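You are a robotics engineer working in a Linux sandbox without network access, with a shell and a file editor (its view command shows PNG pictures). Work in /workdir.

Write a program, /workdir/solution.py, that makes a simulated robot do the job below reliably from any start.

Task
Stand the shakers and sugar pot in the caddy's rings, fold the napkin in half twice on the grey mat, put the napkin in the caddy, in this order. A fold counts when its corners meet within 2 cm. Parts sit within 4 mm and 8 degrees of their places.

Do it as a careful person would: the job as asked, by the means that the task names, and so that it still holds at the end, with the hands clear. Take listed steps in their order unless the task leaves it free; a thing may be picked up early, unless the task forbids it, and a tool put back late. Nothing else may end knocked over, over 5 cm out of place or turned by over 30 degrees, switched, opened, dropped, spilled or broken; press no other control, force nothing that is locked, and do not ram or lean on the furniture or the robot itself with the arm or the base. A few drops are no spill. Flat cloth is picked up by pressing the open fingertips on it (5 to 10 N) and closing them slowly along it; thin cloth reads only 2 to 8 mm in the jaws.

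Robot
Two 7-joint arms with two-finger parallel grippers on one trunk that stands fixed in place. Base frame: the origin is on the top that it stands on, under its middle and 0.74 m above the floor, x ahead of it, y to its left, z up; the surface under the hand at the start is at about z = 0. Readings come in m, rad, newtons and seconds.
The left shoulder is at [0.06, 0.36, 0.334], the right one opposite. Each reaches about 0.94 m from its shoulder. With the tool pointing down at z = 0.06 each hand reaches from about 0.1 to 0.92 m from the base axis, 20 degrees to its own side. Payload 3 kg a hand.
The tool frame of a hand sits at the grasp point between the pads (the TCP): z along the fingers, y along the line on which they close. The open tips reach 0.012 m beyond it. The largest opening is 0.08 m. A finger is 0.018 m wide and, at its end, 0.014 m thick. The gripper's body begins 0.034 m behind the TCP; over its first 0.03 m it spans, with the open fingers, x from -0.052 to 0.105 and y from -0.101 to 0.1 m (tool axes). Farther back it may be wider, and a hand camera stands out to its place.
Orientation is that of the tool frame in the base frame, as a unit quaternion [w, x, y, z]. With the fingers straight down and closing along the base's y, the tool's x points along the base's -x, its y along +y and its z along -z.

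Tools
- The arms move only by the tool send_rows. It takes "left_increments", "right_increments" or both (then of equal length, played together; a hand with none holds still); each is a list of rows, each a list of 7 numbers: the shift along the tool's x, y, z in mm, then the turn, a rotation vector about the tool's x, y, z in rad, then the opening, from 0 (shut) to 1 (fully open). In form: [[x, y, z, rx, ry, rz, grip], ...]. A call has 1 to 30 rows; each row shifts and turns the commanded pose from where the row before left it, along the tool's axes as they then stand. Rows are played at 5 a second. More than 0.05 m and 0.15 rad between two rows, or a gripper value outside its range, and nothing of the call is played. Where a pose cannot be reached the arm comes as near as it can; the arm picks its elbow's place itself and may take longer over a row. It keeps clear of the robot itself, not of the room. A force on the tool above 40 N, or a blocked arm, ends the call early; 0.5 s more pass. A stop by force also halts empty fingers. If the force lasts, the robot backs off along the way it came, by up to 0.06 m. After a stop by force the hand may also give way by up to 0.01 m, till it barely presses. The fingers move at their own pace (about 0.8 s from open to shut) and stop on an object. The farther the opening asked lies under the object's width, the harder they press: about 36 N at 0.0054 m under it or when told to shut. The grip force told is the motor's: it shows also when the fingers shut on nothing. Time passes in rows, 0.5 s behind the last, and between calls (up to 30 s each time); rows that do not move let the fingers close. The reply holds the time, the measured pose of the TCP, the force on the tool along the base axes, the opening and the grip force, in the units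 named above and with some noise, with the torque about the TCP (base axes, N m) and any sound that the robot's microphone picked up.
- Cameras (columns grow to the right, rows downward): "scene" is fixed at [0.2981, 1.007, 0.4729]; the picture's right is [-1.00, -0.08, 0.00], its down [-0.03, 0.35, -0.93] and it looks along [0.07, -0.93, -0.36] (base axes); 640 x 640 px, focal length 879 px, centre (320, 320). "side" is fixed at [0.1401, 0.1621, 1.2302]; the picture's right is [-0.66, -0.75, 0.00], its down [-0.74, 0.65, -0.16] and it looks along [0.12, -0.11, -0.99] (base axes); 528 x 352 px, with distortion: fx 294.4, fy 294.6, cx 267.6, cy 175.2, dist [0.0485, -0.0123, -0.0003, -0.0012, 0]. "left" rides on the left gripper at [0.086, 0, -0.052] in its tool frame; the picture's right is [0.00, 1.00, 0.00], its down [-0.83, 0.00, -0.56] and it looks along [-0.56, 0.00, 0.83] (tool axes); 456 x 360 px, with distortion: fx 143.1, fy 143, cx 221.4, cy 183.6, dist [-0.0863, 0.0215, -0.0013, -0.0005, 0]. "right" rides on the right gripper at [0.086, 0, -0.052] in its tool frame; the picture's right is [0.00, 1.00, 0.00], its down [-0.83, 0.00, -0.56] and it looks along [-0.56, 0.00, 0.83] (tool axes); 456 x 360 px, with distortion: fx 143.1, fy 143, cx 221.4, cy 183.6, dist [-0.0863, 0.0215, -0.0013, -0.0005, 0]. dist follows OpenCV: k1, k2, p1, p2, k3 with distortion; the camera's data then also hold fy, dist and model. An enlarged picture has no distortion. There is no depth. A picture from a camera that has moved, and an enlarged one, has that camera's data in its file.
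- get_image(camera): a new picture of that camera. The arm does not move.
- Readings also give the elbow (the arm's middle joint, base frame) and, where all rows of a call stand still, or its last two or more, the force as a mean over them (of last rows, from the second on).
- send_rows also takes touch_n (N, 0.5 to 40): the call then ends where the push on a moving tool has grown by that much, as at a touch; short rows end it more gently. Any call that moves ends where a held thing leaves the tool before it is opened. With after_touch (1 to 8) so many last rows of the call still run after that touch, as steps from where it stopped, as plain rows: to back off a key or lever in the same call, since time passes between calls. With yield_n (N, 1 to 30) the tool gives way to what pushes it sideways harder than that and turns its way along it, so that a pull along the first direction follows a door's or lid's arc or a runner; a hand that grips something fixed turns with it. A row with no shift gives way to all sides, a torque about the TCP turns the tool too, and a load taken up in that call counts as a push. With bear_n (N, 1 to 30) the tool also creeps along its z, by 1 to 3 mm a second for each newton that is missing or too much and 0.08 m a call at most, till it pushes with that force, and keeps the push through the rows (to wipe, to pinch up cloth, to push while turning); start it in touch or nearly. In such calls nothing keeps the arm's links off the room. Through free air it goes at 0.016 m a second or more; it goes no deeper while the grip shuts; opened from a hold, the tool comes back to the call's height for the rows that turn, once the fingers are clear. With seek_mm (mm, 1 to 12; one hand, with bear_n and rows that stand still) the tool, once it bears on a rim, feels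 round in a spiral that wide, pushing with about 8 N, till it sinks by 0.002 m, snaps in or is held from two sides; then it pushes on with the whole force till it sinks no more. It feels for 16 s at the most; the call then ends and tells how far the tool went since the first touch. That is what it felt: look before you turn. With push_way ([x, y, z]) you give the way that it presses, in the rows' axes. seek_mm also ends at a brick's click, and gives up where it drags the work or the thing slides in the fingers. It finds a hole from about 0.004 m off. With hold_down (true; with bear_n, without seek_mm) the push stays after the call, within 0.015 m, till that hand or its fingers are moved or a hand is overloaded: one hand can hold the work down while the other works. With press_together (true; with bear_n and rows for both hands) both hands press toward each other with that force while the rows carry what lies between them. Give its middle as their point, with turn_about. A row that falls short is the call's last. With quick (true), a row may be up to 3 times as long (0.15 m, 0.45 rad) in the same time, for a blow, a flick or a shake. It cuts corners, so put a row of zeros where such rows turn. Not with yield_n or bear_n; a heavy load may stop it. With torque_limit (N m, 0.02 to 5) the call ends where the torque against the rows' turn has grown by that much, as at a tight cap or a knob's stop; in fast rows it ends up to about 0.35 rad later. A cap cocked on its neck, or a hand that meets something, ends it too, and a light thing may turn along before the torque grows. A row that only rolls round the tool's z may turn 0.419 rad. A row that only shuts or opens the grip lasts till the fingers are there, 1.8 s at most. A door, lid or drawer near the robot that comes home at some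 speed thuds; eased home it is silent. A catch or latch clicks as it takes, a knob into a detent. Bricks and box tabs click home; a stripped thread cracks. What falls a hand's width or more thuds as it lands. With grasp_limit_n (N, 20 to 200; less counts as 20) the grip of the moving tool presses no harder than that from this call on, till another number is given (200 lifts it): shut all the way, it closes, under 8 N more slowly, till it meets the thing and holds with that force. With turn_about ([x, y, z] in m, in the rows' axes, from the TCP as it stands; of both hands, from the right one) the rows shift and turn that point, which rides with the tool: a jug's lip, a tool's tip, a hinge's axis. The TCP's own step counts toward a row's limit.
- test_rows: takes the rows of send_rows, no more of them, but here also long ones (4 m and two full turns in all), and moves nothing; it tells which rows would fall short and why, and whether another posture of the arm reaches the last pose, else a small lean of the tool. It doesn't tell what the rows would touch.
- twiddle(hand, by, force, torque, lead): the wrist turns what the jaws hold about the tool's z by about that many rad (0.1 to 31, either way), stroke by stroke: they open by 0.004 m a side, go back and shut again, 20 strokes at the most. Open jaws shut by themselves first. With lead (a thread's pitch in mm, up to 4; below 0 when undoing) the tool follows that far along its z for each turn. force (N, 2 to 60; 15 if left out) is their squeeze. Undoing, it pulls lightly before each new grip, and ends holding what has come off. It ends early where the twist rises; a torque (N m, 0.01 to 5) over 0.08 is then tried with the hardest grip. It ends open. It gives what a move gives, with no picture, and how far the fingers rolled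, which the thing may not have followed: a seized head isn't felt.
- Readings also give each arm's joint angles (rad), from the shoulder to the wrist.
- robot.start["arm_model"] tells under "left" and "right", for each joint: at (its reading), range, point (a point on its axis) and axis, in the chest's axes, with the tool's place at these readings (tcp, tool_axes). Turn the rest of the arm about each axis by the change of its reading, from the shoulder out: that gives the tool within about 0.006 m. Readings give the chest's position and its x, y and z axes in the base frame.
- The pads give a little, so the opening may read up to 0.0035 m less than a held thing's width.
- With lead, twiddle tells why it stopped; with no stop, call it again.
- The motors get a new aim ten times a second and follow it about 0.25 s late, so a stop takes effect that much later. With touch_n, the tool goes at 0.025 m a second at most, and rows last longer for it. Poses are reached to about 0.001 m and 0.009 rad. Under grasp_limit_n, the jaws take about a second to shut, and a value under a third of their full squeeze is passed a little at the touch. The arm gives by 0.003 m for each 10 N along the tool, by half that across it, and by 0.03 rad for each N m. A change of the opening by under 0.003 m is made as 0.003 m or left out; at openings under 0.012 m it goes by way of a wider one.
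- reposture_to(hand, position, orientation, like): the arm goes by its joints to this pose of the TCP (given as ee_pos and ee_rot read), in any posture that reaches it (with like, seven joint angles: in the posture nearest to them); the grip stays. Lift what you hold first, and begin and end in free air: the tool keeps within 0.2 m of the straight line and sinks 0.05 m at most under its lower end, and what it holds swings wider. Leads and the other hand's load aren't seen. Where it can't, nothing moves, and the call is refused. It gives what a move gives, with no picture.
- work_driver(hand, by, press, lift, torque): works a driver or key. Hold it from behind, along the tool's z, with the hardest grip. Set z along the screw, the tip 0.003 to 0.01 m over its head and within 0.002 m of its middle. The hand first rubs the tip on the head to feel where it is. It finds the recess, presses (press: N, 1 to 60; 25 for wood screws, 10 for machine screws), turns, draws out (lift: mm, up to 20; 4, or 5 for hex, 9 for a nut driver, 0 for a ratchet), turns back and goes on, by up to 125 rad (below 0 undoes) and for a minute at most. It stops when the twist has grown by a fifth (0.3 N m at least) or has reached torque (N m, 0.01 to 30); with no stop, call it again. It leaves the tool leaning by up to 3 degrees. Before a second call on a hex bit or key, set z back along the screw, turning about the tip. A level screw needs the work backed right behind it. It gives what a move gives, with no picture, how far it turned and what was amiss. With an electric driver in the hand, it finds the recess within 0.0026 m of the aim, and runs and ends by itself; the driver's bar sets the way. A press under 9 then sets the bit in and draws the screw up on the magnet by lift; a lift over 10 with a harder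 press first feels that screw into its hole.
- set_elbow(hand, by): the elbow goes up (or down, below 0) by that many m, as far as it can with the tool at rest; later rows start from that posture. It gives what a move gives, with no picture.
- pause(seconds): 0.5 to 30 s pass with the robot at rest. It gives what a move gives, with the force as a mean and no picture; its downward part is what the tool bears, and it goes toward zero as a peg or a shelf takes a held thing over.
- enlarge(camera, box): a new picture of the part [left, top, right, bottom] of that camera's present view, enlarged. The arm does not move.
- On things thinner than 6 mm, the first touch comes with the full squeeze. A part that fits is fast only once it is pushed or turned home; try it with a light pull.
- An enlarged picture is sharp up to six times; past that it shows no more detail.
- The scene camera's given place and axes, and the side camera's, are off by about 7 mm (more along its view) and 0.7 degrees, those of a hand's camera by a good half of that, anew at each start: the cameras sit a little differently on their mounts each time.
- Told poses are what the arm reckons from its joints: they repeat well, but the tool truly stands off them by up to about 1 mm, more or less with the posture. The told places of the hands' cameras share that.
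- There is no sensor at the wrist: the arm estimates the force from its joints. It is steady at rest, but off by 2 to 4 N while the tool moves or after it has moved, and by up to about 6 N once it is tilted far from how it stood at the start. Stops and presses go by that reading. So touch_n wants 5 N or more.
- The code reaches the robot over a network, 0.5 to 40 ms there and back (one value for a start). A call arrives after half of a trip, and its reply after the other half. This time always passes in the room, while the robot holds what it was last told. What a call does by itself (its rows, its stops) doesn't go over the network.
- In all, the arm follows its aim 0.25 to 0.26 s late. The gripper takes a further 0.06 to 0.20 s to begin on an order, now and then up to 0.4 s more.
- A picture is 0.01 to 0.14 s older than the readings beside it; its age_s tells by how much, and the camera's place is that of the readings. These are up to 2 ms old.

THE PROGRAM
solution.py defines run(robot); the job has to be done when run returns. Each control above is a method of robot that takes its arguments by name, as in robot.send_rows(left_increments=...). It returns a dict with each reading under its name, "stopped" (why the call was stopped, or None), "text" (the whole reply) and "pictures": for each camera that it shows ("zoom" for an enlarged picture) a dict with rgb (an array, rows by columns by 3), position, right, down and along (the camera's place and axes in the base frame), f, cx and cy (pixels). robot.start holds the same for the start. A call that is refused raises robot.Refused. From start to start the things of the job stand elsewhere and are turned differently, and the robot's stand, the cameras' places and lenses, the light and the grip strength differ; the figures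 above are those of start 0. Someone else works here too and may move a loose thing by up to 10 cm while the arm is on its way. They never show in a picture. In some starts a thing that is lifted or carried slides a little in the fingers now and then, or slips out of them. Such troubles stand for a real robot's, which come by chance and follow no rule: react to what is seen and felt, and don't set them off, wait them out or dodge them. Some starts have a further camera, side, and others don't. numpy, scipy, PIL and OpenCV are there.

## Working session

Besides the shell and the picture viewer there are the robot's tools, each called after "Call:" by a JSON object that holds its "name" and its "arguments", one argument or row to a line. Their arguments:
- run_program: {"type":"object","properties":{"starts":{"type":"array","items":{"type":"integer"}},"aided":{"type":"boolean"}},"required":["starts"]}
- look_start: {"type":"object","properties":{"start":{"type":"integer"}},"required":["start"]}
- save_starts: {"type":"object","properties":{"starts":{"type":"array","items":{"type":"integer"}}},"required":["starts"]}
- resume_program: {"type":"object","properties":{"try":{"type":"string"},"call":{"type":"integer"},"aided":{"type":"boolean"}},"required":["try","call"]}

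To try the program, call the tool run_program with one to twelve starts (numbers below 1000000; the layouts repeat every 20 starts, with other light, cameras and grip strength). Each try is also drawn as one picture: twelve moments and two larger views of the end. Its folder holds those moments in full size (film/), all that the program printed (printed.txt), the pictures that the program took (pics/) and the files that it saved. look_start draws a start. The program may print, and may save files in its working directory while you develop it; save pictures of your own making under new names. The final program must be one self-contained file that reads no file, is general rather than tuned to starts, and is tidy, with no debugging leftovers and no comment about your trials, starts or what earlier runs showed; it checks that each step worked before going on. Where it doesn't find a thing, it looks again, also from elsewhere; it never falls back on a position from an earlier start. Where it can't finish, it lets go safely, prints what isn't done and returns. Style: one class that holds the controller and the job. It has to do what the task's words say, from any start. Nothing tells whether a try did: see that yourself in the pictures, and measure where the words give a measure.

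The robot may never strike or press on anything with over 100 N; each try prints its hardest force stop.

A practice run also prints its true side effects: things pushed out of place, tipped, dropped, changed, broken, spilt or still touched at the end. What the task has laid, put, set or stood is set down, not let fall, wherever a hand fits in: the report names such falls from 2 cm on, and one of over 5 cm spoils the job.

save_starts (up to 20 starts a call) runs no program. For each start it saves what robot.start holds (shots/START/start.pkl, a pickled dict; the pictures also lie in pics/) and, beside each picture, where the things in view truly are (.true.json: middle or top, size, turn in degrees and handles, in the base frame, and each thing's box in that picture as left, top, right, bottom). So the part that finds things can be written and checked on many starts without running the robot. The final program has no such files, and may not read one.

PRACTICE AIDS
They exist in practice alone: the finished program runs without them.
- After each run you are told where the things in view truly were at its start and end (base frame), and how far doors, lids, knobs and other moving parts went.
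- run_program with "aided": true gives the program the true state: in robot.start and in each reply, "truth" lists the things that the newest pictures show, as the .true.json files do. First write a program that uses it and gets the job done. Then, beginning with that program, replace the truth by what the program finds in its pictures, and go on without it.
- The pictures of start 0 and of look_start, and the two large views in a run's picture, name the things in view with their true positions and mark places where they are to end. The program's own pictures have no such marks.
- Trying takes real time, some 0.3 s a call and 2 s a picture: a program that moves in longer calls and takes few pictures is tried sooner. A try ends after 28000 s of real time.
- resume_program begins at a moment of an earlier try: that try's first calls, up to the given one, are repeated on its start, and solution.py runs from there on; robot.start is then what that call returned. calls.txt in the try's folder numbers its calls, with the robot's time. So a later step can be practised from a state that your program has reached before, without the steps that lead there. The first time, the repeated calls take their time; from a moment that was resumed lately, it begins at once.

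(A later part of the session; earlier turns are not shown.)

```bash
cd /workdir && cat src/80_napkin.py
```

```text
    # ------------------------------------------------------------ handling cloth

    def on_mat(self, ahead, from_left):
        """The place on the mat that lies so far ahead of its middle and so far in from its left edge."""
        return in_frame(self.mat, (ahead, self.mat[4] / 2 - from_left))

    def lane(self, far, ahead):
        """A place for the napkin's middle line, far in from the mat's left edge and at least so far from the trunk."""
        return self.on_mat(max(0.02, ahead - self.mat[0]), far)

    def lane_end(self):
        """How far in from the mat's left edge both hands can go together."""
        return min(0.315, self.on_mat(0.0, 0.0)[1] - self.shoulder["right"][1] - 0.03)

    def cloth_in(self, view, z):
        return outline_of(view, hide_caddy(view, cloth_mask(view), self.caddy), z)

    def see_napkin(self):
        """The outline of the whole napkin, from above."""
        self.park("left")
        centres = [self.on_mat(-0.1, -0.1), self.on_mat(0.02, 0.2), self.caddy[:2], self.on_mat(-0.05, -0.25),
                   self.on_mat(0.02, 0.38)]
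        for centre in centres if self.napkin is None else [self.napkin] + centres:
            for half in (0.27, 0.33):
                stand = np.clip(centre, self.on_mat(-0.03, 0.33), [self.on_mat(0.1, 0.0)[0], self.caddy[1]])
                view = self.look_from_above("right", centre, half, stand - centre + [0.05, 0.0], top=0.02)
                z = LAYER * 2 ** self.folds
                outline = self.cloth_in(view, z)
                if outline is None or area_of(outline) < 0.08 * NAPKIN ** 2:
                    break
                pixels, centre = project(view, at(outline, z)), outline.mean(0)
                if pixels.min() > 3 and np.all(pixels.max(0) < np.array(view["rgb"].shape[1::-1]) - 4):
                    self.napkin = centre
                    trueK(self, "seen%d" % self.folds, False)  #D
                    return outline
        raise RuntimeError("the napkin wasn't found")

    def edge_grip(self, hand, corner, way, backs, pitches=(0.0, 0.25, -0.2), margin=MARGIN):
        """A grip beside a corner, on the edge that leaves it anticlockwise (way 1) or clockwise (-1); None if none.

        The back of the hand faces along that edge (back 1) or the other way (-1).
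        """
        along, inward = turned(corner.inward, -way * np.pi / 4), turned(corner.inward, way * np.pi / 4)
        if corner.point[1] < self.on_mat(0.0, self.mat[4] - 0.04)[1]:
            return None
        for pitch, run_up, back in product(pitches, (RUN_UP, 0.014, 0.008), backs):
            grip = Grip(corner.point + margin * along + FLAP * inward, inward, along,
                        pointing_down(heading(back * along), pitch), FLAP, margin, FLAP + run_up)
            position, rotation, opening = astride(grip, z=0.004)
            points = position + rotation.apply(hand_points(opening))
            own, other = (length(position[:2] - self.shoulder[side][:2]) for side in (hand, OTHER[hand]))
            if (own > 0.37 and other > 0.26 and self.reaches(hand, position, rotation)
                    and clearance(points, self.posts(None), self.fence()) > 0.003):
                return grip
        return None

    def way_to(self, hand, grip):
        """Poses from where the hand is to above a grip; the turning is done a little short of it."""
        position, rotation, opening = astride(grip, z=0.07)
        return [(*pose, opening) for pose in self.route(hand, self.pose(hand), (position - [0.015, 0.0, 0.0], rotation),
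                                                        CLEAR_HEIGHT)]

    def approach(self, grips):
        """Ways to above some grips, taken together or one hand first, after which the arms can pinch; None if none."""
        for waiting in (None, *grips) if len(grips) > 1 else (None,):
            wait = [(None,)] * (3 if waiting else 0)
            ways = {hand: wait + self.way_to(hand, grip) if hand == waiting else self.way_to(hand, grip) + wait
                    for hand, grip in grips.items()}
            if self.feasible({hand: ways[hand] + [astride(grip), (at(grip.place, 0.12),)]
                              for hand, grip in grips.items()}):
                return ways
        return None

    def hover(self, grips):
        self.move(self.approach(grips) or {hand: self.way_to(hand, grip) for hand, grip in grips.items()})

    def aim(self, grips, layers):
        """Hover over grips and fit them to the napkin's edges as the hands see them from there."""
        self.hover(grips)
        aimed = {}
        for hand, grip in grips.items():
            view = self.look(hand, shifted(grip, -grip.flap / 2).place, 0.03 + max(grip.flap, grip.margin))
            z = LAYER * (1 + layers) / 2
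            side = edge_offset(view, shifted(grip, -0.008, -grip.margin).place, -grip.along, z)
            inside = max(0.0, 0.012 - grip.margin - (side or 0.0))
            front = edge_offset(view, shifted(grip, -grip.flap, inside).place, -grip.inward, z)
            print("aim", hand, front, side)  #D
            if front is None or (side is None and grip.margin < FOLD_MARGIN):
                raise RuntimeError("the napkin isn't where it was")
            outside = (view["eye"][:2] - grip.place) @ grip.along < 0
            aimed[hand] = shifted(grip, -front, -(side or 0.0) * outside)
        trueK(self, "aimed", False); print("w aim", *[(shifted(g, -g.flap, -g.margin).place * 1000).round() for g in aimed.values()])  #D
        return aimed

    def pinch(self, grips, layers=1):
        """Pick up the cloth from above some grips; a hand that misses it tries again farther in."""
        for hand in grips:
            self.bend_wrist(hand)
        for deeper in (0.0, 0.012):
            missing = {hand: shifted(grip, deeper)._replace(flap=grip.flap + deeper, gap=grip.gap + deeper)
                       for hand, grip in grips.items() if not self.holds_cloth(hand)}
            if missing:
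                self.close_on(missing, layers)
                grips = {**grips, **missing}
        self.held = list(grips)
        self.check_hold()
        return grips

    def bend_wrist(self, hand):
        """Swing the elbow out if the wrist is nearly straight: like that the arm can't tell how hard it presses."""
        if abs(self.reading[hand + "_joint angles"][5]) < 0.3:
            self.reading = self.robot.set_elbow(hand=hand, by=-0.05)

    def close_on(self, grips, layers):
        """Press the open fingertips down and bring the outer one slowly to the inner one."""
        down, left = [(1.0, z) for z in (0.04, 0.03, 0.02, 0.008, 0.003, 0.0, 0.0, 0.0)], 1.0
        rows = round(max(grip.gap for grip in grips.values()) / 0.0045)
        for _ in range(3):
            closing = [(part, 0.0) for part in np.linspace(left, 0, 2 + int(rows * left))[1:]]
            if self.attempt(self.move, {hand: [astride(grip, layers, *station) for station in down + closing]
                                        for hand, grip in grips.items()}, grasp_limit_n=200):
                break
            down, left = [], min(1.0, max(self.width(hand) / grip.gap for hand, grip in grips.items()))
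        print("press", [(self.position(hand)[2], self.reading[hand + "_ft_force"][2], self.reading[hand + "_joint angles"][5]) for hand in grips])  #D
        self.opening.update(dict.fromkeys(grips, 0.0))
        self.attempt(self.move, {hand: [(self.position(hand) + z * UP,) for z in (0.006, 0.014)] for hand in grips})
        print("w pinch", [self.width(hand) for hand in grips]); print("tcp", [self.position(h).tolist() for h in HANDS])  #D

    def holds_cloth(self, hand):
        return self.opening[hand] == 0 and self.width(hand) > 0.0006

    def check_hold(self):
        if not all(self.holds_cloth(hand) for hand in self.held):
            raise RuntimeError("the napkin isn't in the fingers")

    def carry(self, grips, stations, step=0.015):
        """Take the hands through stations, each the arguments of a waypoint relative to their grips."""
        self.move({hand: [waypoint(grip, *station) for station in stations] for hand, grip in grips.items()}, step)
        self.check_hold()

    def drop_edge(self, grips, layers):
        """Set the held edge down at the grips, on top of some layers, let it go, smooth it and lift the hands."""
        floor = LAYER * layers
        self.carry(grips, ((0.0, floor + 0.007), (0.0, floor + 0.002)))
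        trueK(self, "laid")  #D
        self.held = []
        self.carry(grips, [(0.005, floor + 0.002, 0.01), *[(0.011, floor + 0.003, 0.026)] * 2,
                           (0.011, floor + 0.035, 0.026)], 0.02)
        if layers == 4: trueK(self, "let")  #D
        self.smooth({hand: shifted(grip, grip.flap) for hand, grip in grips.items()}, layers)
        self.lift_hands(grips)
        if layers == 4: trueK(self, "smoothed")  #D
        for hand, grip in sorted(grips.items(), reverse=True):
            if grip.margin > 0.03:
                self.smooth_corner(hand, grip, layers)

    def smooth_corner(self, hand, grip, layers):
        """Stroke out the corner beside the place of a grip."""
        outward = unit(grip.inward - grip.along)
        yaw = yaw_of(grip.rotation) + wrap(heading(outward) - heading(grip.inward))
        corner = grip._replace(place=shifted(grip, grip.flap, -grip.margin).place, inward=outward,
                               rotation=pointing_down(yaw))
        if hand == "left":
            self.park("right")
        above = waypoint(corner, -STROKE, 0.08)
        self.move({hand: [(at(above[0], 0.14), corner.rotation), above]})
        self.bend_wrist(hand)
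        self.smooth({hand: corner}, layers)
        self.lift_hands([hand])

    def smooth(self, grips, layers):
        """Pin the cloth with one fingertip, a stroke short of the grips, and stroke it out to them with the other."""
        down = [(-STROKE, LAYER * layers + z, 0.0) for z in (0.035, 0.035, 0.02, 0.008, 0.003)]
        stroke = [(opening / 2 - STROKE, SQUASHED * layers + 0.00025, opening, 0.0055)
                  for opening in (0.0, *np.linspace(0.0, FULL_OPENING, 12), FULL_OPENING)]
        self.attempt(self.carry, grips, down + stroke, 0.02)

    def land(self, grips, arc):
        """Take the held edge along an arc toward its place in the next fold. Returns the grips for that place."""
        grips = {hand: shifted(grip, *ALLOWANCES[self.folds][hand]) for hand, grip in grips.items()}
        self.carry(grips, [(-short, 2 * LAYER * 2 ** self.folds + z) for short, z in arc], PACES[self.folds])
        return grips

    def lay_edge(self, grips):
        """Make the next fold: bring the held edge down on the free one, and leave it there."""
        print("w at", *[(shifted(g, g.flap, -g.margin).place * 1000).round() for g in grips.values()])  #D
        grips = self.land(grips, LANDINGS[self.folds])
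        self.folds += 1
        self.drop_edge(grips, 2 ** self.folds)

    def lift_hands(self, hands):
        """Lift hands from the cloth; the left one backs out from under the right arm as it rises."""
        ways = {"left": ((0.0, 0.0, 0.035), (0.0, 0.02, 0.06), (0.0, 0.13, 0.17)),
                "right": ((0.0, 0.0, 0.035), (0.0, 0.0, 0.08), (-0.02, 0.0, 0.2))}
        self.move({hand: [(at(self.position(hand)[:2] + (x, y), max(z, self.position(hand)[2])),)
                          for x, y, z in ways[hand]] for hand in hands})

    # ------------------------------------------------------------ spreading the napkin

    def novelty(self, point):
        return -0.35 * sum(length(point - place) < 0.04 for place in self.tried)

    def slide_across(self, corners):
        """Press the shut fingertips on a corner and slide the napkin by it to the other side of the mat."""
        beside = self.napkin[1] > self.on_mat(0.0, 0.0)[1]
        goals = [self.on_mat(0.535 - self.mat[0], 0.4), self.on_mat(-0.04, 0.42), self.on_mat(0.1, 0.1), self.on_mat(-0.08, 0.08)]
        goal = max(goals, key=lambda place: length(place - self.napkin))
        for corner in sorted(corners, key=lambda c: c.inward @ unit(goal - c.point) - c.merit - self.novelty(c.point)):
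            for hand, way in ((hand, way) for hand in HANDS[::-1] for way in ((-1,) if beside else (-1, 1))):
                grip = self.edge_grip(hand, corner, way, (1, -1), margin=SLIDE_MARGIN)
                if grip and self.reaches(hand, at(goal, 0.02), grip.rotation):
                    self.tried.append(corner.point)
                    self.park(OTHER[hand])
                    self.hover({hand: grip})
                    self.bend_wrist(hand)
                    grip = shifted(grip, -0.015)
                    self.carry({hand: grip}, [(0.0, z) for z in (0.06, 0.06, 0.04, 0.02, 0.008, 0.003, 0.0005, 0.0005)], 0.045)
                    way = [grip.place + (goal - grip.place) * [part ** 2, part] for part in np.linspace(0.2, 1, 5)]
                    self.move({hand: [waypoint(grip._replace(place=place), 0.0, 0.0005) for place in way]}, 0.02)
                    self.napkin, self.tried = goal - 0.2 * unit(goal - grip.place), []
                    self.lift_hands([hand])
                    return
        raise RuntimeError("no corner of the napkin can be reached")

    def corner_pair(self, corners, rim, flat):
        """The two corners likeliest to be neighbours, and grips for both hands at them; None if there are none."""
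        pairs = []
        for first in corners:
            for second in corners:
                span = length(second.point - first.point)
                way = 1 if (second.index - first.index) % rim < rim / 2 else -1
                if 0.21 < span < NAPKIN + 0.035 and unit(second.point - first.point) @ unit([1.0, -1.0]) > -0.35:
                    margin = FOLD_MARGIN if flat else MARGIN
                    apart = np.interp(span - 2 * margin, (0.194, 0.254), (0.2, 0.0))
                    grips = {"left": self.edge_grip("left", first, way, (1,), (-apart, 0.0, 0.25), margin),
                             "right": self.edge_grip("right", second, -way, (-1,), (apart, 0.25, -0.2), margin)}
                    merit = sum(corner.merit + self.novelty(corner.point) * (not flat) for corner in (first, second))
                    if all(grips.values()):
                        pairs.append((merit + 3 * min(span, NAPKIN) + (second.point - first.point)[0] / span,
                                      [first.point, second.point], grips))
        pairs.sort(key=lambda pair: -pair[0])
        return next((pair[1:] for pair in pairs if self.approach(pair[-1])), None)

    def stretch(self, grips):
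        """Press the shut fingertips on two corners and draw them apart, which opens pleats between them."""
        grips = {hand: shifted(grip, 0.012 - grip.flap, 0.008 - grip.margin) for hand, grip in grips.items()}
        slack = NAPKIN - 0.01 - length(grips["right"].place - grips["left"].place)
        pressed = SQUASHED - 0.001
        self.hover(grips)
        self.move({hand: [waypoint(grip, 0.0, z) for z in (0.05, 0.05, 0.04, 0.02, 0.008, 0.003, pressed, pressed)]
                   + [waypoint(shifted(grip, -0.4 * part * slack, -part * share * slack), 0.0, pressed)
                      for part in np.linspace(0, 1, 9)]
                   for (hand, grip), share in zip(grips.items(), (0.3, 0.7))})
        self.lift_hands(grips)

    def swing(self, stations, *arguments, **options):
        """Take both hands through stations: their middle, height, span from left to right hand, and lean apart."""
        def pose(side, middle, z, span, lean):
            if lean is None:
                return at(middle + side * span / 2, z), None
            pitch = lean * (side < 0) * np.interp(middle[1] - self.shoulder["right"][1], (0.07, 0.22), (0.8, 0.0))
            pitch += side * np.interp(length(span), (0.21, 0.29), (0.22, 0.0))
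            return (at(middle + side * span / 2, z),
                    leaning(pointing_down(heading(span), pitch), lean * (0.85 - 0.15 * side), -side * left_of(span)))

        self.move({hand: [pose(side, *station) for station in stations] for hand, side in zip(HANDS, (-1, 1))},
                  *arguments, **options)
        self.check_hold()

    def span(self):
        return (self.position("right") - self.position("left"))[:2]

    def as_held(self, grips):
        """Grips of a long edge, moved to where the upright hands now hold it."""
        along = unit(self.span())
        return {hand: grip._replace(place=self.position(hand)[:2], inward=-left_of(along), along=way * along,
                                    rotation=self.rotation(hand)) for (hand, grip), way in zip(grips.items(), (1, -1))}

    def hang(self, grips):
        """Lift the napkin by two pinched corners and pull it taut over the mat's left edge. Returns the hands' span."""
        across, start = direction(self.mat[2]), self.lane(0.02, 0.412)
        span, full = grips["right"].place - grips["left"].place, NAPKIN - sum(grip.margin for grip in grips.values())
        middle, width = grips["left"].place + span / 2, min(length(span), full - 0.009) - 0.003
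        aside = middle + [0.0, max(0.0, start[1] - 0.07 - grips["left"].place[1])]
        self.swing([(middle, max(0.05, self.position("left")[2]), span, None), (aside, 0.17, span, 0.15),
                    ((aside + start) / 2, 0.28, width * unit(unit(span) + across), 0.4),
                    (start, 0.37, width * across, 0.4)], 0.035)
        for _ in range(2):
            if length(self.span()) < full - 0.008:
                self.swing([(start, 0.37, (full + 0.016) * across, None)], touch_n=5)
        print("w span", self.span(), [self.reading[hand + "_ft_force"] for hand in HANDS])  #D
        return (length(self.span()) - 0.004) * across

    def lay_out(self, grips, span):
        """Lay the hanging napkin out over the mat from left to right, which turns it over, and let go."""
        end, ahead = self.lane_end() + 0.02, 0.29 + length(span) / 2
        self.swing([(self.lane(far, ahead), z, span, lean) for far, z, lean in (*UNFURL[:-1], (end - 0.025, 0.05, 0.0))], 0.03)
        self.napkin, self.turns = self.lane(0.2, ahead), self.turns + 1
        grips = {hand: shifted(grip, 0.025) for hand, grip in self.as_held(grips).items()}
        self.tried = [shifted(grip, grip.flap, -grip.margin).place for grip in grips.values()]
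        self.drop_edge(grips, 1)

    # ------------------------------------------------------------ folding

    def corners_near(self, expected, reach, half):
        """The ends of the napkin's free edge, each as the hand on its side sees it; None for one that doesn't lie well."""
        along, found = unit(expected[1] - expected[0]), []
        for hand, place, side in zip(HANDS, expected, (-1, 1)):
            outline = self.cloth_in(self.look(hand, place, half), 0.007)
            corners = [corner for corner in ([] if outline is None else corners_of(outline))
                       if length(corner.point - place) < reach and corner.inward @ (left_of(along) - side * along) > 1.0]
            print("w free", hand, (place * 1000).round(), [((c.point * 1000).round(), round(c.merit, 2)) for c in corners])  #D
            best = max(corners, key=lambda corner: corner.merit, default=None)
            found.append(best if best and best.merit > 0.2 else None)
        trueK(self, "mid", False)  #D
        return found

    def fold_over(self, grips, hanging):
        """Trail the napkin toward the mat's left edge by the held edge and lay that on the free one.

        With hanging, it is first hung out and trailed face down, which lets what is tucked under fall open.
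        Returns False, with the edge still held, if either edge is too short to be lying straight.
        """
        far, least = self.lane_end(), NAPKIN * (0.96 if self.turns < TURNS else 0.85)
        if hanging:
            span = self.hang(grips)
            trueK(self, "hung")  #D
            if length(span) + sum(grip.margin for grip in grips.values()) < least:
                return False
            self.swing([(self.lane(min(inward, far), 0.415), z, span, lean) for inward, z, lean in UNFURL], 0.03)
            trueK(self, "unfurled")  #D
            stations = [(self.lane(far - back, 0.405), z, span, lean) for back, z, lean in DRAPE]
        else:
            span = length(self.span()) * direction(self.mat[2])
            stations = [((self.position("left") + self.position("right"))[:2] / 2, 0.06, self.span(), None)]
        self.swing(stations + [(self.lane(far - back, 0.39), z, span, 0.0)
                               for back, z in ((0.27, 0.125), (0.305, 0.125), (0.26, 0.125), (0.235, 0.12))], 0.025)
        middle = self.lane(far - 0.06, 0.39)
        free = self.corners_near([middle + side * unit(span) * NAPKIN / 2 for side in (-1, 1)], 0.07, 0.11)
        if not all(free) or length(free[1].point - free[0].point) < least:
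            return False
        ends = [corner.point for corner in free]
        self.napkin = np.mean(ends, 0) + NAPKIN / 4 * left_of(unit(span))
        self.lay_edge(over_edge(self.as_held(grips), ends))
        return True

    def fold_once(self, outline):
        """Bring the napkin a stage nearer to its first fold: onto the mat, spread out, or folded."""
        corners = corners_of(outline)
        share = area_of(outline) / NAPKIN ** 2
        flat = is_flat(corners, share)
        print("open", round(share, 2), flat, [((c.point * 1000).round().astype(int).tolist(), round(c.merit, 2)) for c in corners])  #D
        pair = self.corner_pair(corners, len(outline), share > 0.75) if share > 0.33 else None
        if pair is None:
            return self.slide_across(corners)
        points, grips = pair
        self.stretched = not self.stretched and share > 0.6 and length(points[1] - points[0]) < NAPKIN - 0.025
        if self.stretched:
            return self.stretch(grips)
        self.tried += points
        ready = not 0 < self.turns < TURNS or (flat and not is_askew(outline))
        print("ready", ready, self.turns, flat, is_askew(outline))  #D
        if share > 0.75 and grips["left"].inward[1] < -0.8:
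            keep(self)  #D
            grips = self.pinch(self.aim(grips, 1))
            trueK(self, "held")  #D
            for hanging in (not flat, True) if ready else ():
                if self.fold_over(grips, hanging):
                    return
                grips = self.as_held(grips)
        else:
            self.hover(grips)
            grips = self.pinch(grips)
        self.lay_out(grips, self.hang(grips))

    def crease(self, outline):
        """Press the first fold flat, so that it stays where it is when the napkin is folded again and carried."""
        grips = [crease_grip(outline, place) for place in CREASING]
        self.park("right")
        self.travel("left", *waypoint(grips[0], 0.0, 0.06, FULL_OPENING))
        self.bend_wrist("left")
        self.move({"left": [waypoint(grip, 0.0, 2 * SQUASHED - 0.002 + z, FULL_OPENING) for grip in grips
                            for z in (0.04, 0.026, 0.014, 0.006, 0.002, 0.0, 0.0, 0.0, 0.02, 0.04)]}, 0.03)
        self.lift_hands(["left"])
        self.creased = True

    def fold_again(self, corners):
        """Fold the far end of the halved napkin onto its near end, after drawing that away from the trunk."""
        grips = self.pinch(back_to_back(self.aim(far_edge_grips(corners), 2)), 2)
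        for h in HANDS: self.look(h, grips[h].place, 0.06)  #D
        trueK(self, "held", False)  #D
        right = grips["right"]
        top = right.place[0] - min(self.fence() - 0.11, 0.6)
        expected = corners[0] - ((corners[0] - right.place) @ right.inward - top - 0.2) * right.inward
        self.carry(grips, [(0.0, 0.02)] + [(top + ahead, z) for ahead, z in RAISING], 0.01)
        corner = self.near_corner(right, expected, 0.07)
        trueK(self, "mid", False)  #D
        if corner is None:
            raise RuntimeError("the near end of the napkin doesn't lie well")
        self.napkin = corner + NAPKIN / 4 * (right.along - right.inward)
        over = moved(grips, corner - shifted(right, right.flap, -right.margin).place)
        self.land(over, LANDINGS[1][:1])
        slid = self.near_corner(right, corner, 0.035)
        trueK(self, "ld", False); print("w slid", None if slid is None else ((slid - corner) * 1000).round(1))  #D
        self.lay_edge(over if slid is None else moved(over, FOLLOW * (slid - corner)))

    def near_corner(self, grip, expected, reach):
        """The near right corner of the halved napkin, seen past the right hand's grip; None if it isn't within reach."""
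        outline = self.cloth_in(self.look("right", expected, 0.04 + reach), 0.005)
        corner = None if outline is None else corner_toward(outline, grip.inward - grip.along)
        return None if corner is None or length(corner - expected) > reach else corner

    def put_in_caddy(self, corners):
        """Pinch all layers at the napkin's closed edge and trail it low over the tray's wall."""
        self.park("right")
        self.hover({"left": spine_grip(corners)})
        view = self.look("left", corners.mean(0), 0.13)
        outline = self.cloth_in(view, 4 * LAYER)
        print("aim4", None if outline is None else ((quadrangle(outline) - corners) * 1000).round().tolist())  #D
        if outline is None or length(quadrangle(outline)[2:].mean(0) - corners[2:].mean(0)) > 0.02:
            raise RuntimeError("the napkin isn't where it was")
        grip = self.pinch({"left": spine_grip(corners)}, 4)["left"]
        self.look("left", grip.place, 0.09)  #D
        trueK(self, "held", False)  #D
        end = grip._replace(place=in_frame(self.caddy, (0.016, 0.098 - grip.flap)),
                            inward=-left_of(direction(self.caddy[2])), rotation=pointing_down(self.caddy[2]))
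        before = waypoint(end, 0.241, TRAIL)
        self.move({"left": [waypoint(grip, -0.01, 0.025), (at((grip.place + before[0][:2]) / 2, TRAIL),), before]}, 0.012)
        self.check_hold()
        self.napkin = self.caddy[:2]
        trueK(self, "before")  #D
        self.carry({"left": end}, OVER_RIM, 0.01)
        trueK(self, "laid")  #D
        self.undo_pinch(end, CADDY_FLOOR)

    def undo_pinch(self, grip, floor):
        """Let go of the folded napkin by the reverse of the stroke that gathered it."""
        self.held, wide = [], grip.flap - 0.003
        self.attempt(self.carry, {"left": grip}, [(-part * wide / 2, floor + 4 * SQUASHED - 0.002, part * wide)
                                                  for part in (0.0, *np.linspace(0, 1, 12), 1.0)])
        self.move({"left": [(self.position("left") + z * UP,) for z in (0.01, 0.03, 0.1)]}, 0.02)

    def in_caddy(self, outline):
        """Whether an outline is that of the folded napkin, lying within the tray's walls."""
        box = bounding_box(outline)
        reach = np.abs(turned(outline - self.caddy[:2], -self.caddy[2])).max()
        print("tray", box, reach, area_of(outline) / NAPKIN ** 2)  #D
        return reach < TRAY_HALF + 0.003 and area_of(outline) > max(0.14 * NAPKIN ** 2, 0.75 * box[3] * box[4])

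    def release_cloth(self):
        """After a trouble: bring down what is still held of the napkin, let it go and take the hands away."""
        holding, self.held = [hand for hand in HANDS if self.holds_cloth(hand) and hand in self.held], []
        if holding:
            self.attempt(self.move, {hand: [(at(self.position(hand), 0.04),)] for hand in holding}, touch_n=12)
            self.attempt(self.set_opening, dict.fromkeys(holding, 0.03))
        low = [hand for hand in HANDS if self.position(hand)[2] < CLEAR_HEIGHT - 0.01]
        if low:
            self.attempt(self.lift_hands, low)
        self.park_both()

    def serve_napkin(self):
        for _ in range(ROUNDS):
            try:
                outline = self.see_napkin()
                if self.folds == 2 and self.in_caddy(outline):
                    return
                if self.folds == 1 and not is_folded(outline, 1):
                    self.folds, self.creased = 0, False
                keep(self)  #D
                if self.folds == 0:
                    self.fold_once(outline)
                elif not self.creased:
                    self.crease(outline)
                elif self.folds == 1:
                    self.fold_again(quadrangle(outline))
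                else:
                    self.put_in_caddy(quadrangle(outline))
            except (RuntimeError, self.robot.Refused) as trouble:
                print(f"Trouble: {trouble}")
                self.release_cloth()
        raise RuntimeError("the napkin isn't folded and in the caddy")

    # ------------------------------------------------------------ the job

    def do(self):
        try:
            self.find_workplace()
            self.stand_things()
            self.serve_napkin()
        except (RuntimeError, self.robot.Refused) as trouble:
            print(f"Not done: {trouble}")
        self.park_both()
```

```bash
cd /workdir && cat src/20_pics.py && cat src/40_napkin.py && cat cv.py cv2s.py
```

```text
# ---------------------------------------------------------------- pictures

def make_view(picture, mount=np.zeros(6)):
    """A picture with its camera, corrected by the mount's error (shift, turn) in the camera's own axes."""
    axes = np.array([picture["right"], picture["down"], picture["along"]], float).T
    return {"picture": picture, "rgb": np.float32(picture["rgb"]), "f": picture["f"],
            "centre": np.array([picture["cx"], picture["cy"]]) - 0.5,
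            "eye": np.array(picture["position"]) + axes @ mount[:3],
            "axes": axes @ Rotation.from_rotvec(mount[3:]).as_matrix()}


def project(view, points):
    local = (points - view["eye"]) @ view["axes"]
    return view["f"] * local[..., :2] / np.maximum(local[..., 2:], 1e-4) + view["centre"]


def on_plane(view, pixels, z=0.0):
    rays = at((pixels - view["centre"]) / view["f"], 1.0) @ view["axes"].T
    return (view["eye"] + rays * ((z - view["eye"][2]) / rays[..., 2:]))[..., :2]


def sample(image, pixels):
    """The picture's values at any array of pixel places; NaN outside of it."""
    flat = np.float32(np.clip(pixels, -1e4, 1e4)).reshape(-1, 2)
    padded = np.concatenate([flat, np.zeros((-len(flat) % 1024, 2), np.float32)]).reshape(-1, 1024, 2)
    values = cv2.remap(image, padded, None, cv2.INTER_LINEAR, borderMode=cv2.BORDER_CONSTANT,
                       borderValue=(np.nan,) * 4)
    return values.reshape((-1,) + image.shape[2:])[:len(flat)].reshape(pixels.shape[:-1] + image.shape[2:])


def floor_grid(low, high, cell):
    return np.stack(np.meshgrid(np.arange(low[0], high[0], cell), np.arange(low[1], high[1], cell),
                                indexing="ij"), -1)


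def log_colour(view, blur):
    return np.log(cv2.GaussianBlur(view["rgb"], (0, 0), blur) + 6.0)


def largest_blob(mask):
    labels, count = ndimage.label(mask)
    if count == 0:
        return mask
    return labels == 1 + np.argmax(np.bincount(labels.ravel())[1:])


def disc(radius):
    return cv2.getStructuringElement(cv2.MORPH_ELLIPSE, (2 * radius + 1, 2 * radius + 1))


def opened(mask, radius):
    return cv2.morphologyEx(np.uint8(mask), cv2.MORPH_OPEN, disc(radius)) > 0


def closed(mask, radius):
    return cv2.morphologyEx(np.uint8(mask), cv2.MORPH_CLOSE, disc(radius)) > 0


def steps_across(view, image, points, normals, reach, least):
    """Pixels where the image rises most steeply near 3D points along their normals, and which were found."""
    offsets = np.arange(-reach, reach + 1e-6, 0.0005)
    profiles = sample(image, project(view, points[:, None] + offsets[:, None] * normals[:, None]))
    slopes = np.nan_to_num(profiles[:, 4:] - profiles[:, :-4])
    best = np.clip(np.argmax(slopes, 1), 1, slopes.shape[1] - 2)
    before, peak, after = (slopes[np.arange(len(best)), best + k] for k in (-1, 0, 1))
    shift = np.clip((after - before) / (2 * (2 * peak - before - after) + 1e-9), -1, 1)
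    found = (peak > least) & (peak >= np.maximum(before, after))
    return project(view, points + (offsets[best + 2] + 0.0005 * shift)[:, None] * normals), found


# ---------------------------------------------------------------- the mat, and the cameras' mounts

def find_mat(view):
    """The big oblong patch that is bluer or darker than the table, as a box; None if there is none."""
    grid = floor_grid((0.0, -0.8), (0.85, 0.3), 0.003)
    colour = sample(log_colour(view, 1.5), project(view, at(grid, 0.0)))
    blue, green = colour[..., 2] - colour[..., 0], colour[..., 1] - (colour[..., 0] + colour[..., 2]) / 2
    plain = (np.abs(blue) < 0.45) & (np.abs(green) < 0.16)
    if plain.sum() < 5000:
        return None
    levels = np.uint8(np.nan_to_num([255 * (blue + 0.5), 255 - np.exp(colour.mean(2))]).clip(0, 255))
    bluer, darker = (level > cv2.threshold(level[plain], 0, 255, cv2.THRESH_OTSU)[0] for level in levels)
    best, best_fill = None, 0.7
    for patch in (bluer, darker, bluer & darker):
        blob = largest_blob(opened(closed(plain & patch, 2), 12))
        if blob.sum() > 5000:
            box = bounding_box(grid[blob])
            fill = blob.sum() * 0.003 ** 2 / (box[3] * box[4])
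            best, best_fill = (box, fill) if fill > best_fill else (best, best_fill)
    return best


def fit_mounts(pictures, mat):
    """Fit the mat's box and each hand camera's mount to the mat's edges in (hand, picture) pairs."""
    def mount(x, hand):
        return x[5:11] if hand == "left" else x[11:17]

    def sides(box):
        corners = rectangle(box)
        edges = np.roll(corners, -1, 0) - corners
        return corners, edges, unit(edges[:, ::-1] * [1, -1])

    def misses(x, seen):
        corners, _, normals = sides(x[:5])
        off = [((on_plane(make_view(picture, mount(x, hand)), pixels) - corners[side]) * normals[side]).sum(1)
               for hand, picture, pixels, side in seen]
        return np.concatenate(off + [x[5:] * np.tile([0.05] * 3 + [0.03] * 3, 2)]) * 1000

    x = np.r_[mat, np.zeros(12)]
    side = np.repeat(np.arange(4), 40)
    part = np.tile(np.linspace(0.04, 0.96, 40), 4)[:, None]
    for reach in (0.03, 0.01, 0.004):
        corners, edges, normals = sides(x[:5])
        seen = []
        for hand, picture in pictures:
            view = make_view(picture, mount(x, hand))
            grey = cv2.GaussianBlur(view["rgb"].mean(2), (0, 0), 0.8)
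            pixels, found = steps_across(view, grey, at(corners[side] + part * edges[side], 0.0),
                                         at(normals[side], 0.0), reach, 8.0)
            seen.append((hand, {**picture, "rgb": 0}, pixels[found], side[found]))
        x = least_squares(misses, x, args=(seen,), loss="soft_l1" if reach > 0.02 else "cauchy",
                          f_scale=reach * 120, x_scale=0.003, max_nfev=25).x
    share = np.sum(np.abs(misses(x, seen)[:-12]) < 1.0) / (len(side) * len(pictures))
    return x[:5], {hand: mount(x, hand) for hand in HANDS}, share


# ---------------------------------------------------------------- the napkin

def cloth_mask(view):
    """The pixels that have the napkin's yellow."""
    tint = tints(view, 0.7)
    return (tint[..., 1] > 0.42) & (tint[..., 0] < 0.1 + 0.2 * tint[..., 1])


def hide_caddy(view, mask, caddy):
    """A mask without the pixels that the caddy's rings and walls cover, or their mirror image in its floor."""
    mask, side = np.uint8(mask), 2 * TRAY_HALF + 0.006
    boxes = [(*in_frame(caddy, (-0.145, 0.0)), caddy[2], 0.072, 0.212)]
    boxes += [(*caddy[:2] + (TRAY_HALF - TRAY_WALL / 2) * direction(angle), angle, TRAY_WALL + 0.006, side)
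              for angle in caddy[2] + np.arange(4) * np.pi / 2]
    for box in boxes:
        corners = np.concatenate([at(rectangle(box), z) for z in (2 * CADDY_FLOOR - CADDY_TOP, CADDY_TOP)])
        cv2.fillConvexPoly(mask, cv2.convexHull(np.int32(project(view, corners).round().clip(-5000, 5000))), 0)
    return mask > 0


def outline_of(view, mask, z):
    """The rim of the largest patch of a mask, laid on a level plane: anticlockwise, a point to the millimetre."""
    patch = largest_blob(opened(closed(mask, 1), 1))
    if patch.sum() < 300:
        return None
    fine = cv2.resize(cv2.GaussianBlur(np.float32(patch), (0, 0), 0.7), None, fx=2, fy=2) > 0.5
    rim = max(cv2.findContours(np.uint8(fine), cv2.RETR_EXTERNAL, cv2.CHAIN_APPROX_NONE)[0], key=len)[:, 0]
    rim = on_plane(view, ndimage.gaussian_filter1d(rim / 2 - 0.25, 1.5, axis=0, mode="wrap"), z)
    rim = rim if cv2.contourArea(np.float32(rim), True) > 0 else rim[::-1]
    along = np.r_[0.0, np.cumsum(np.linalg.norm(np.diff(rim, axis=0), axis=1))]
    return np.stack([np.interp(np.arange(0, along[-1], 0.001), along, axis) for axis in rim.T], 1)


def area_of(outline):
    return cv2.contourArea(np.float32(outline))


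def corners_of(outline):
    """The outline's sharp points and blunt extremes, each with its inward direction and how like a corner it is."""
    def bend(span):
        ahead, behind = np.roll(outline, -span, 0) - outline, outline - np.roll(outline, span, 0)
        return wrap(np.arctan2(*ahead.T[::-1]) - np.arctan2(*behind.T[::-1]))

    def leg(index, way):
        points = outline[(index + way * np.arange(4, 26)) % len(outline)]
        return points.mean(0), unit(points[-6:].mean(0) - points[:6].mean(0))

    sharpness = bend(10) + bend(24)
    hull = cv2.convexHull(np.float32(outline))
    corners = []
    for index in np.flatnonzero((sharpness == ndimage.maximum_filter1d(sharpness, 50, mode="wrap")) & (sharpness > 1.3)):
        (a, ahead), (b, behind) = leg(index, 1), leg(index, -1)
        angle = np.arccos(np.clip(ahead @ behind, -1, 1))
        inward, point = unit(ahead + behind), outline[index]
        blunt = 0.01
        if 0.6 < angle < 2.4:
            meet = a + np.linalg.solve(np.array([ahead, -behind]).T, b - a)[0] * ahead
            blunt = length(meet - point)
            point = meet if blunt < 0.004 else point
        sunk = max(0.0, cv2.pointPolygonTest(hull, tuple(point), True))
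        flaws = np.array([(angle - np.pi / 2) / 0.6, (bend(45)[index] - np.pi / 2) / 0.9, blunt / 0.006, sunk / 0.02])
        if flaws @ flaws < 2.0:
            corners.append(Corner(point, inward, np.exp(-flaws @ flaws), index))
    for outward in direction(bounding_box(outline)[2] + np.array([1, 3, 5, 7]) * np.pi / 4):
        index = np.argmax(outline @ outward)
        if all(length(corner.point - outline[index]) > 0.035 for corner in corners):
            corners.append(Corner(outline[index], -outward, 0.0, index))
    return corners


def corner_toward(outline, outward):
    """Where the edges meet at the corner that lies farthest in a direction, whatever the tip itself does."""
    tip = np.argmax(outline @ outward)
    legs = [outline[(tip + way * np.arange(14, 60)) % len(outline)] for way in (1, -1)]
    ways = [unit(leg[-15:].mean(0) - leg[:15].mean(0)) for leg in legs]
    if abs(ways[0] @ ways[1]) > 0.6:
        return outline[tip]
    reach = np.linalg.solve(np.array([ways[0], -ways[1]]).T, legs[1].mean(0) - legs[0].mean(0))[0]
    return legs[0].mean(0) + reach * ways[0]


def quadrangle(outline):
    """The corners of a folded napkin: near right, far right, far left, near left."""
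    angle = bounding_box(outline)[2]
    return np.array([corner_toward(outline, direction(angle + k * np.pi / 4)) for k in (-3, -1, 1, 3)])


def sides_of(points):
    return np.linalg.norm(np.roll(points, -1, 0) - points, axis=1)


def is_flat(corners, share):
    """Whether the napkin lies open, with four good corners, two taut edges and little slack between these."""
    points = np.array([corner.point for corner in sorted(corners, key=lambda c: c.index) if corner.merit > 0.4])
    if share < 0.92 or len(points) != 4:
        return False
    slack = NAPKIN - sides_of(points).reshape(2, 2).min(0)
    return slack.min() < 0.02 and slack.max() < 0.04


def is_askew(outline):
    """Whether the open napkin is out of square in the sense that adds to the offset which two folds give its layers."""
    near_right, far_right, far_left, near_left = quadrangle(outline)
    return length(far_left - near_right) > length(far_right - near_left) + 0.008


def is_folded(outline, folds):
    """Whether an outline is that of the napkin folded in half once or twice, with its corners together."""
    corners = quadrangle(outline)
    excess = sides_of(corners) - NAPKIN * np.array([1 / folds, 0.5] * 2)
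    print("shape", folds, (corners * 1000).round().astype(int).tolist(), (excess * 1000).round(), round(area_of(outline) / area_of(corners), 3))  #D
    return np.abs(excess).max() < 0.035 and abs(area_of(outline) / area_of(corners) - 1) < 0.15


def edge_offset(view, point, outward, z, reach=0.025):
    """How far beyond a point the cloth ends, over a finger's width; None if it doesn't end within reach."""
    out = np.arange(-reach, reach, 0.0005)
    band = point + out[:, None] * outward + np.linspace(-0.008, 0.008, 9)[:, None, None] * left_of(outward)
    cloth = sample(np.float32(cloth_mask(view)), project(view, at(band, z))) > 0.5
    ends = [out[np.flatnonzero(row)[-1]] for row in cloth if row.any() and not row[-1]]
    return float(np.median(ends)) if len(ends) > 4 else None


def shifted(grip, inward=0.0, along=0.0):
    return grip._replace(place=grip.place + inward * grip.inward + along * grip.along)


def moved(grips, shift):
    return {hand: grip._replace(place=grip.place + shift) for hand, grip in grips.items()}


def back_to_back(grips):
    """Grips close together, with the hands' backs facing and their wrists leant apart as far as they need."""
    pitch = np.interp(length(grips["right"].place - grips["left"].place), (0.1, 0.16), (0.36, 0.2))
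    return {hand: grip._replace(rotation=pointing_down(heading(grip.along), -pitch - more))
            for (hand, grip), more in zip(grips.items(), (0.02, -0.02))}


def far_edge_grips(corners):
    """Grips at the far edge of the halved napkin. Its left end, a loop that stands high, is told from the other corners."""
    left = corners[1] + corners[3] - corners[0]
    ends = (left + (corners[2] - left) * [0.4, 1.0], corners[1])
    along = unit(ends[1] - ends[0])
    inward = -left_of(along)
    return back_to_back({hand: Grip(end + way * margin * along + DOUBLE_FLAP * inward, inward, way * along, None,
                                    DOUBLE_FLAP, margin, DOUBLE_FLAP + RUN_UP)
                         for hand, end, way, margin in zip(HANDS, ends, (1, -1), DOUBLE_MARGINS)})


def spine_grip(corners):
    """A grip on all layers of the twice folded napkin, at its left edge and toward the second fold."""
    along = unit(corners[2] - corners[3])
    return Grip(corners[2:].mean(0) + SPINE_SHIFT * along - SPINE_FLAP * left_of(along), -left_of(along), along,
                pointing_down(heading(along)), SPINE_FLAP, NAPKIN / 4, min(SPINE_FLAP + RUN_UP, FULL_OPENING))


def crease_grip(outline, place):
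    """A grip with both open fingertips on the halved napkin's fold, at a place along it from its middle."""
    start, end = quadrangle(outline)[2:]
    middle, along = (start + end) / 2, unit(end - start)
    inward = left_of(along)
    far, deep = (outline - middle) @ along, (outline - middle) @ inward
    tips = [middle + s * along + (deep[np.abs(far - s) < 0.007].min(initial=0.02) + 0.005) * inward
            for s in place + np.array([-0.5, 0.5]) * (FULL_OPENING + TIP_THICKNESS)]
    inward = left_of(unit(tips[1] - tips[0]))
    return Grip(np.mean(tips, 0), inward, along, pointing_down(heading(inward), -0.1), 0.0, 0.0, FULL_OPENING)


def over_edge(grips, ends):
    """The same grips, moved so that the edge which they hold will end on a line between two points."""
    along, (left, right) = unit(ends[1] - ends[0]), grips.values()
    span = min(length(right.place - left.place), length(ends[1] - ends[0]) - left.margin - right.margin)
    middle = np.mean(ends, 0) + (left.margin - right.margin) / 2 * along
    return {hand: grip._replace(place=middle + way * span / 2 * along + grip.flap * left_of(along),
                                inward=-left_of(along), along=-way * along,
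                                rotation=Rotation.from_euler("z", heading(-way * along) - heading(grip.along)) * grip.rotation)
            for (hand, grip), way in zip(grips.items(), (-1, 1))}


def waypoint(grip, ahead, z, opening=0.0, tilt=0.0):
    """The hand some way inward of a grip, with its tips at a height and the inner one higher than the other by tilt."""
    height = TIP_HEIGHT + abs(grip.rotation.apply([0.008, 0.0, 0.0])[2]) + z
    lean = tilt / (max(opening, 0.02) + TIP_THICKNESS)
    return at(grip.place + ahead * grip.inward, height), leaning(grip.rotation, lean, -grip.inward), opening


def astride(grip, layers=1, part=1.0, z=0.0):
    """The waypoint with the inner fingertip pressed on the cloth, and the outer one a part of its gap away."""
    press, tilt = PINCHES[layers]
    return waypoint(grip, -part * grip.gap / 2, z - press, part * grip.gap, tilt)
# cv.py: close views of the corner stack (helper + sheet)
import sys,glob,re,ast,pickle,numpy as np,cv2
from PIL import Image
import importlib.util
spec=importlib.util.spec_from_file_location('f','/workdir/final.py'); F=importlib.util.module_from_spec(spec); spec.loader.exec_module(F)
def cases(pat,tag=r'tray\d'):
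    for d in sorted(glob.glob('/workdir/runs/'+pat)):
        L=open(d+'/log.txt').read().split('\n')
        for i,l in enumerate(L):
            m=re.search(r'K (%s) (\[\[.*\]\])'%tag,l)
            if m:
                ns=[int(re.match(r'\[(\d+)',x).group(1)) for x in L[:i] if ' pic ' in x][-2:]
                P=[pickle.load(open(d+'/p%03d.pkl'%n,'rb')) for n in ns]
                K=np.array([t['own_corners'] for t in P[-1]['truth'] if t['name']=='napkin'][0])[[1,0,3,2]]
                yield d[14:].replace('start','')+m.group(1)[-2:],[F.make_view(p,p['mount']) for p in P],K,P
if __name__=='__main__':
    tiles=[]
    for name,V,K,P in cases(sys.argv[1],sys.argv[2]):
        for v in V:
            im=np.ascontiguousarray(v['picture']['rgb']).copy()
            for k,c in zip(K,((255,0,0),(0,255,0),(0,128,255),(255,0,255))): cv2.circle(im,tuple(F.project(v,k).round().astype(int).tolist()),2,c,-1)
            h,w=im.shape[:2]; s=min(h,w); im=cv2.resize(im[(h-s)//2:(h+s)//2,(w-s)//2:(w+s)//2],(320,320),interpolation=cv2.INTER_AREA)
            cv2.putText(im,name,(4,14),0,.45,(255,255,255)); tiles.append(im)
    tiles=tiles[:int(sys.argv[3])]; tiles+=[tiles[0]*0]*(-len(tiles)%4); print(v['rgb'].shape,v['f'])
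    Image.fromarray(np.vstack([np.hstack(tiles[i:i+4]) for i in range(0,len(tiles),4)])).save('v/m.png')
import sys,numpy as np,cv2
from PIL import Image
from cv import cases,F
tiles=[]; which=int(sys.argv[3])
for name,V,K,P in cases(sys.argv[1],sys.argv[2]):
    if np.ptp(K[:,0])>0.06: continue
    v=V[which]; c=K[:,:2].min(0)-0.012; g=F.floor_grid(c,c+0.08-1e-6,0.00025)
    im=F.sample(np.log(v['rgb']+6),F.project(v,F.at(g,K[3,2]-0.003)))
    m=F.sample(np.float32(F.cloth_mask(v)),F.project(v,F.at(g,K[3,2]-0.003)))>0.5
    y=np.nan_to_num(im[...,:2].mean(-1)); w=np.float32(m); y=cv2.GaussianBlur(y,(0,0),1.2)
    hp=y-cv2.GaussianBlur(y*w,(0,0),20)/(cv2.GaussianBlur(w,(0,0),20)+1e-3)
    t=np.repeat(np.uint8(np.clip(128+hp*600,0,255))[...,None],3,2); t[~m]=(0,0,90)
    for k,col in zip(K,((255,0,0),(0,255,0),(0,128,255),(255,0,255))):
        p=(F.on_plane(v,F.project(v,k),K[3,2]-0.003)-c)/0.00025; cv2.circle(t,(int(p[1]),int(p[0])),3,col,-1)
    cv2.putText(t,name,(200,310),0,.45,(255,255,0)); tiles.append(t)
tiles=tiles[:16]; tiles+=[tiles[0]*0]*(-len(tiles)%4)
Image.fromarray(np.vstack([np.hstack(tiles[i:i+4]) for i in range(0,len(tiles),4)])).save('v/m.png')
```

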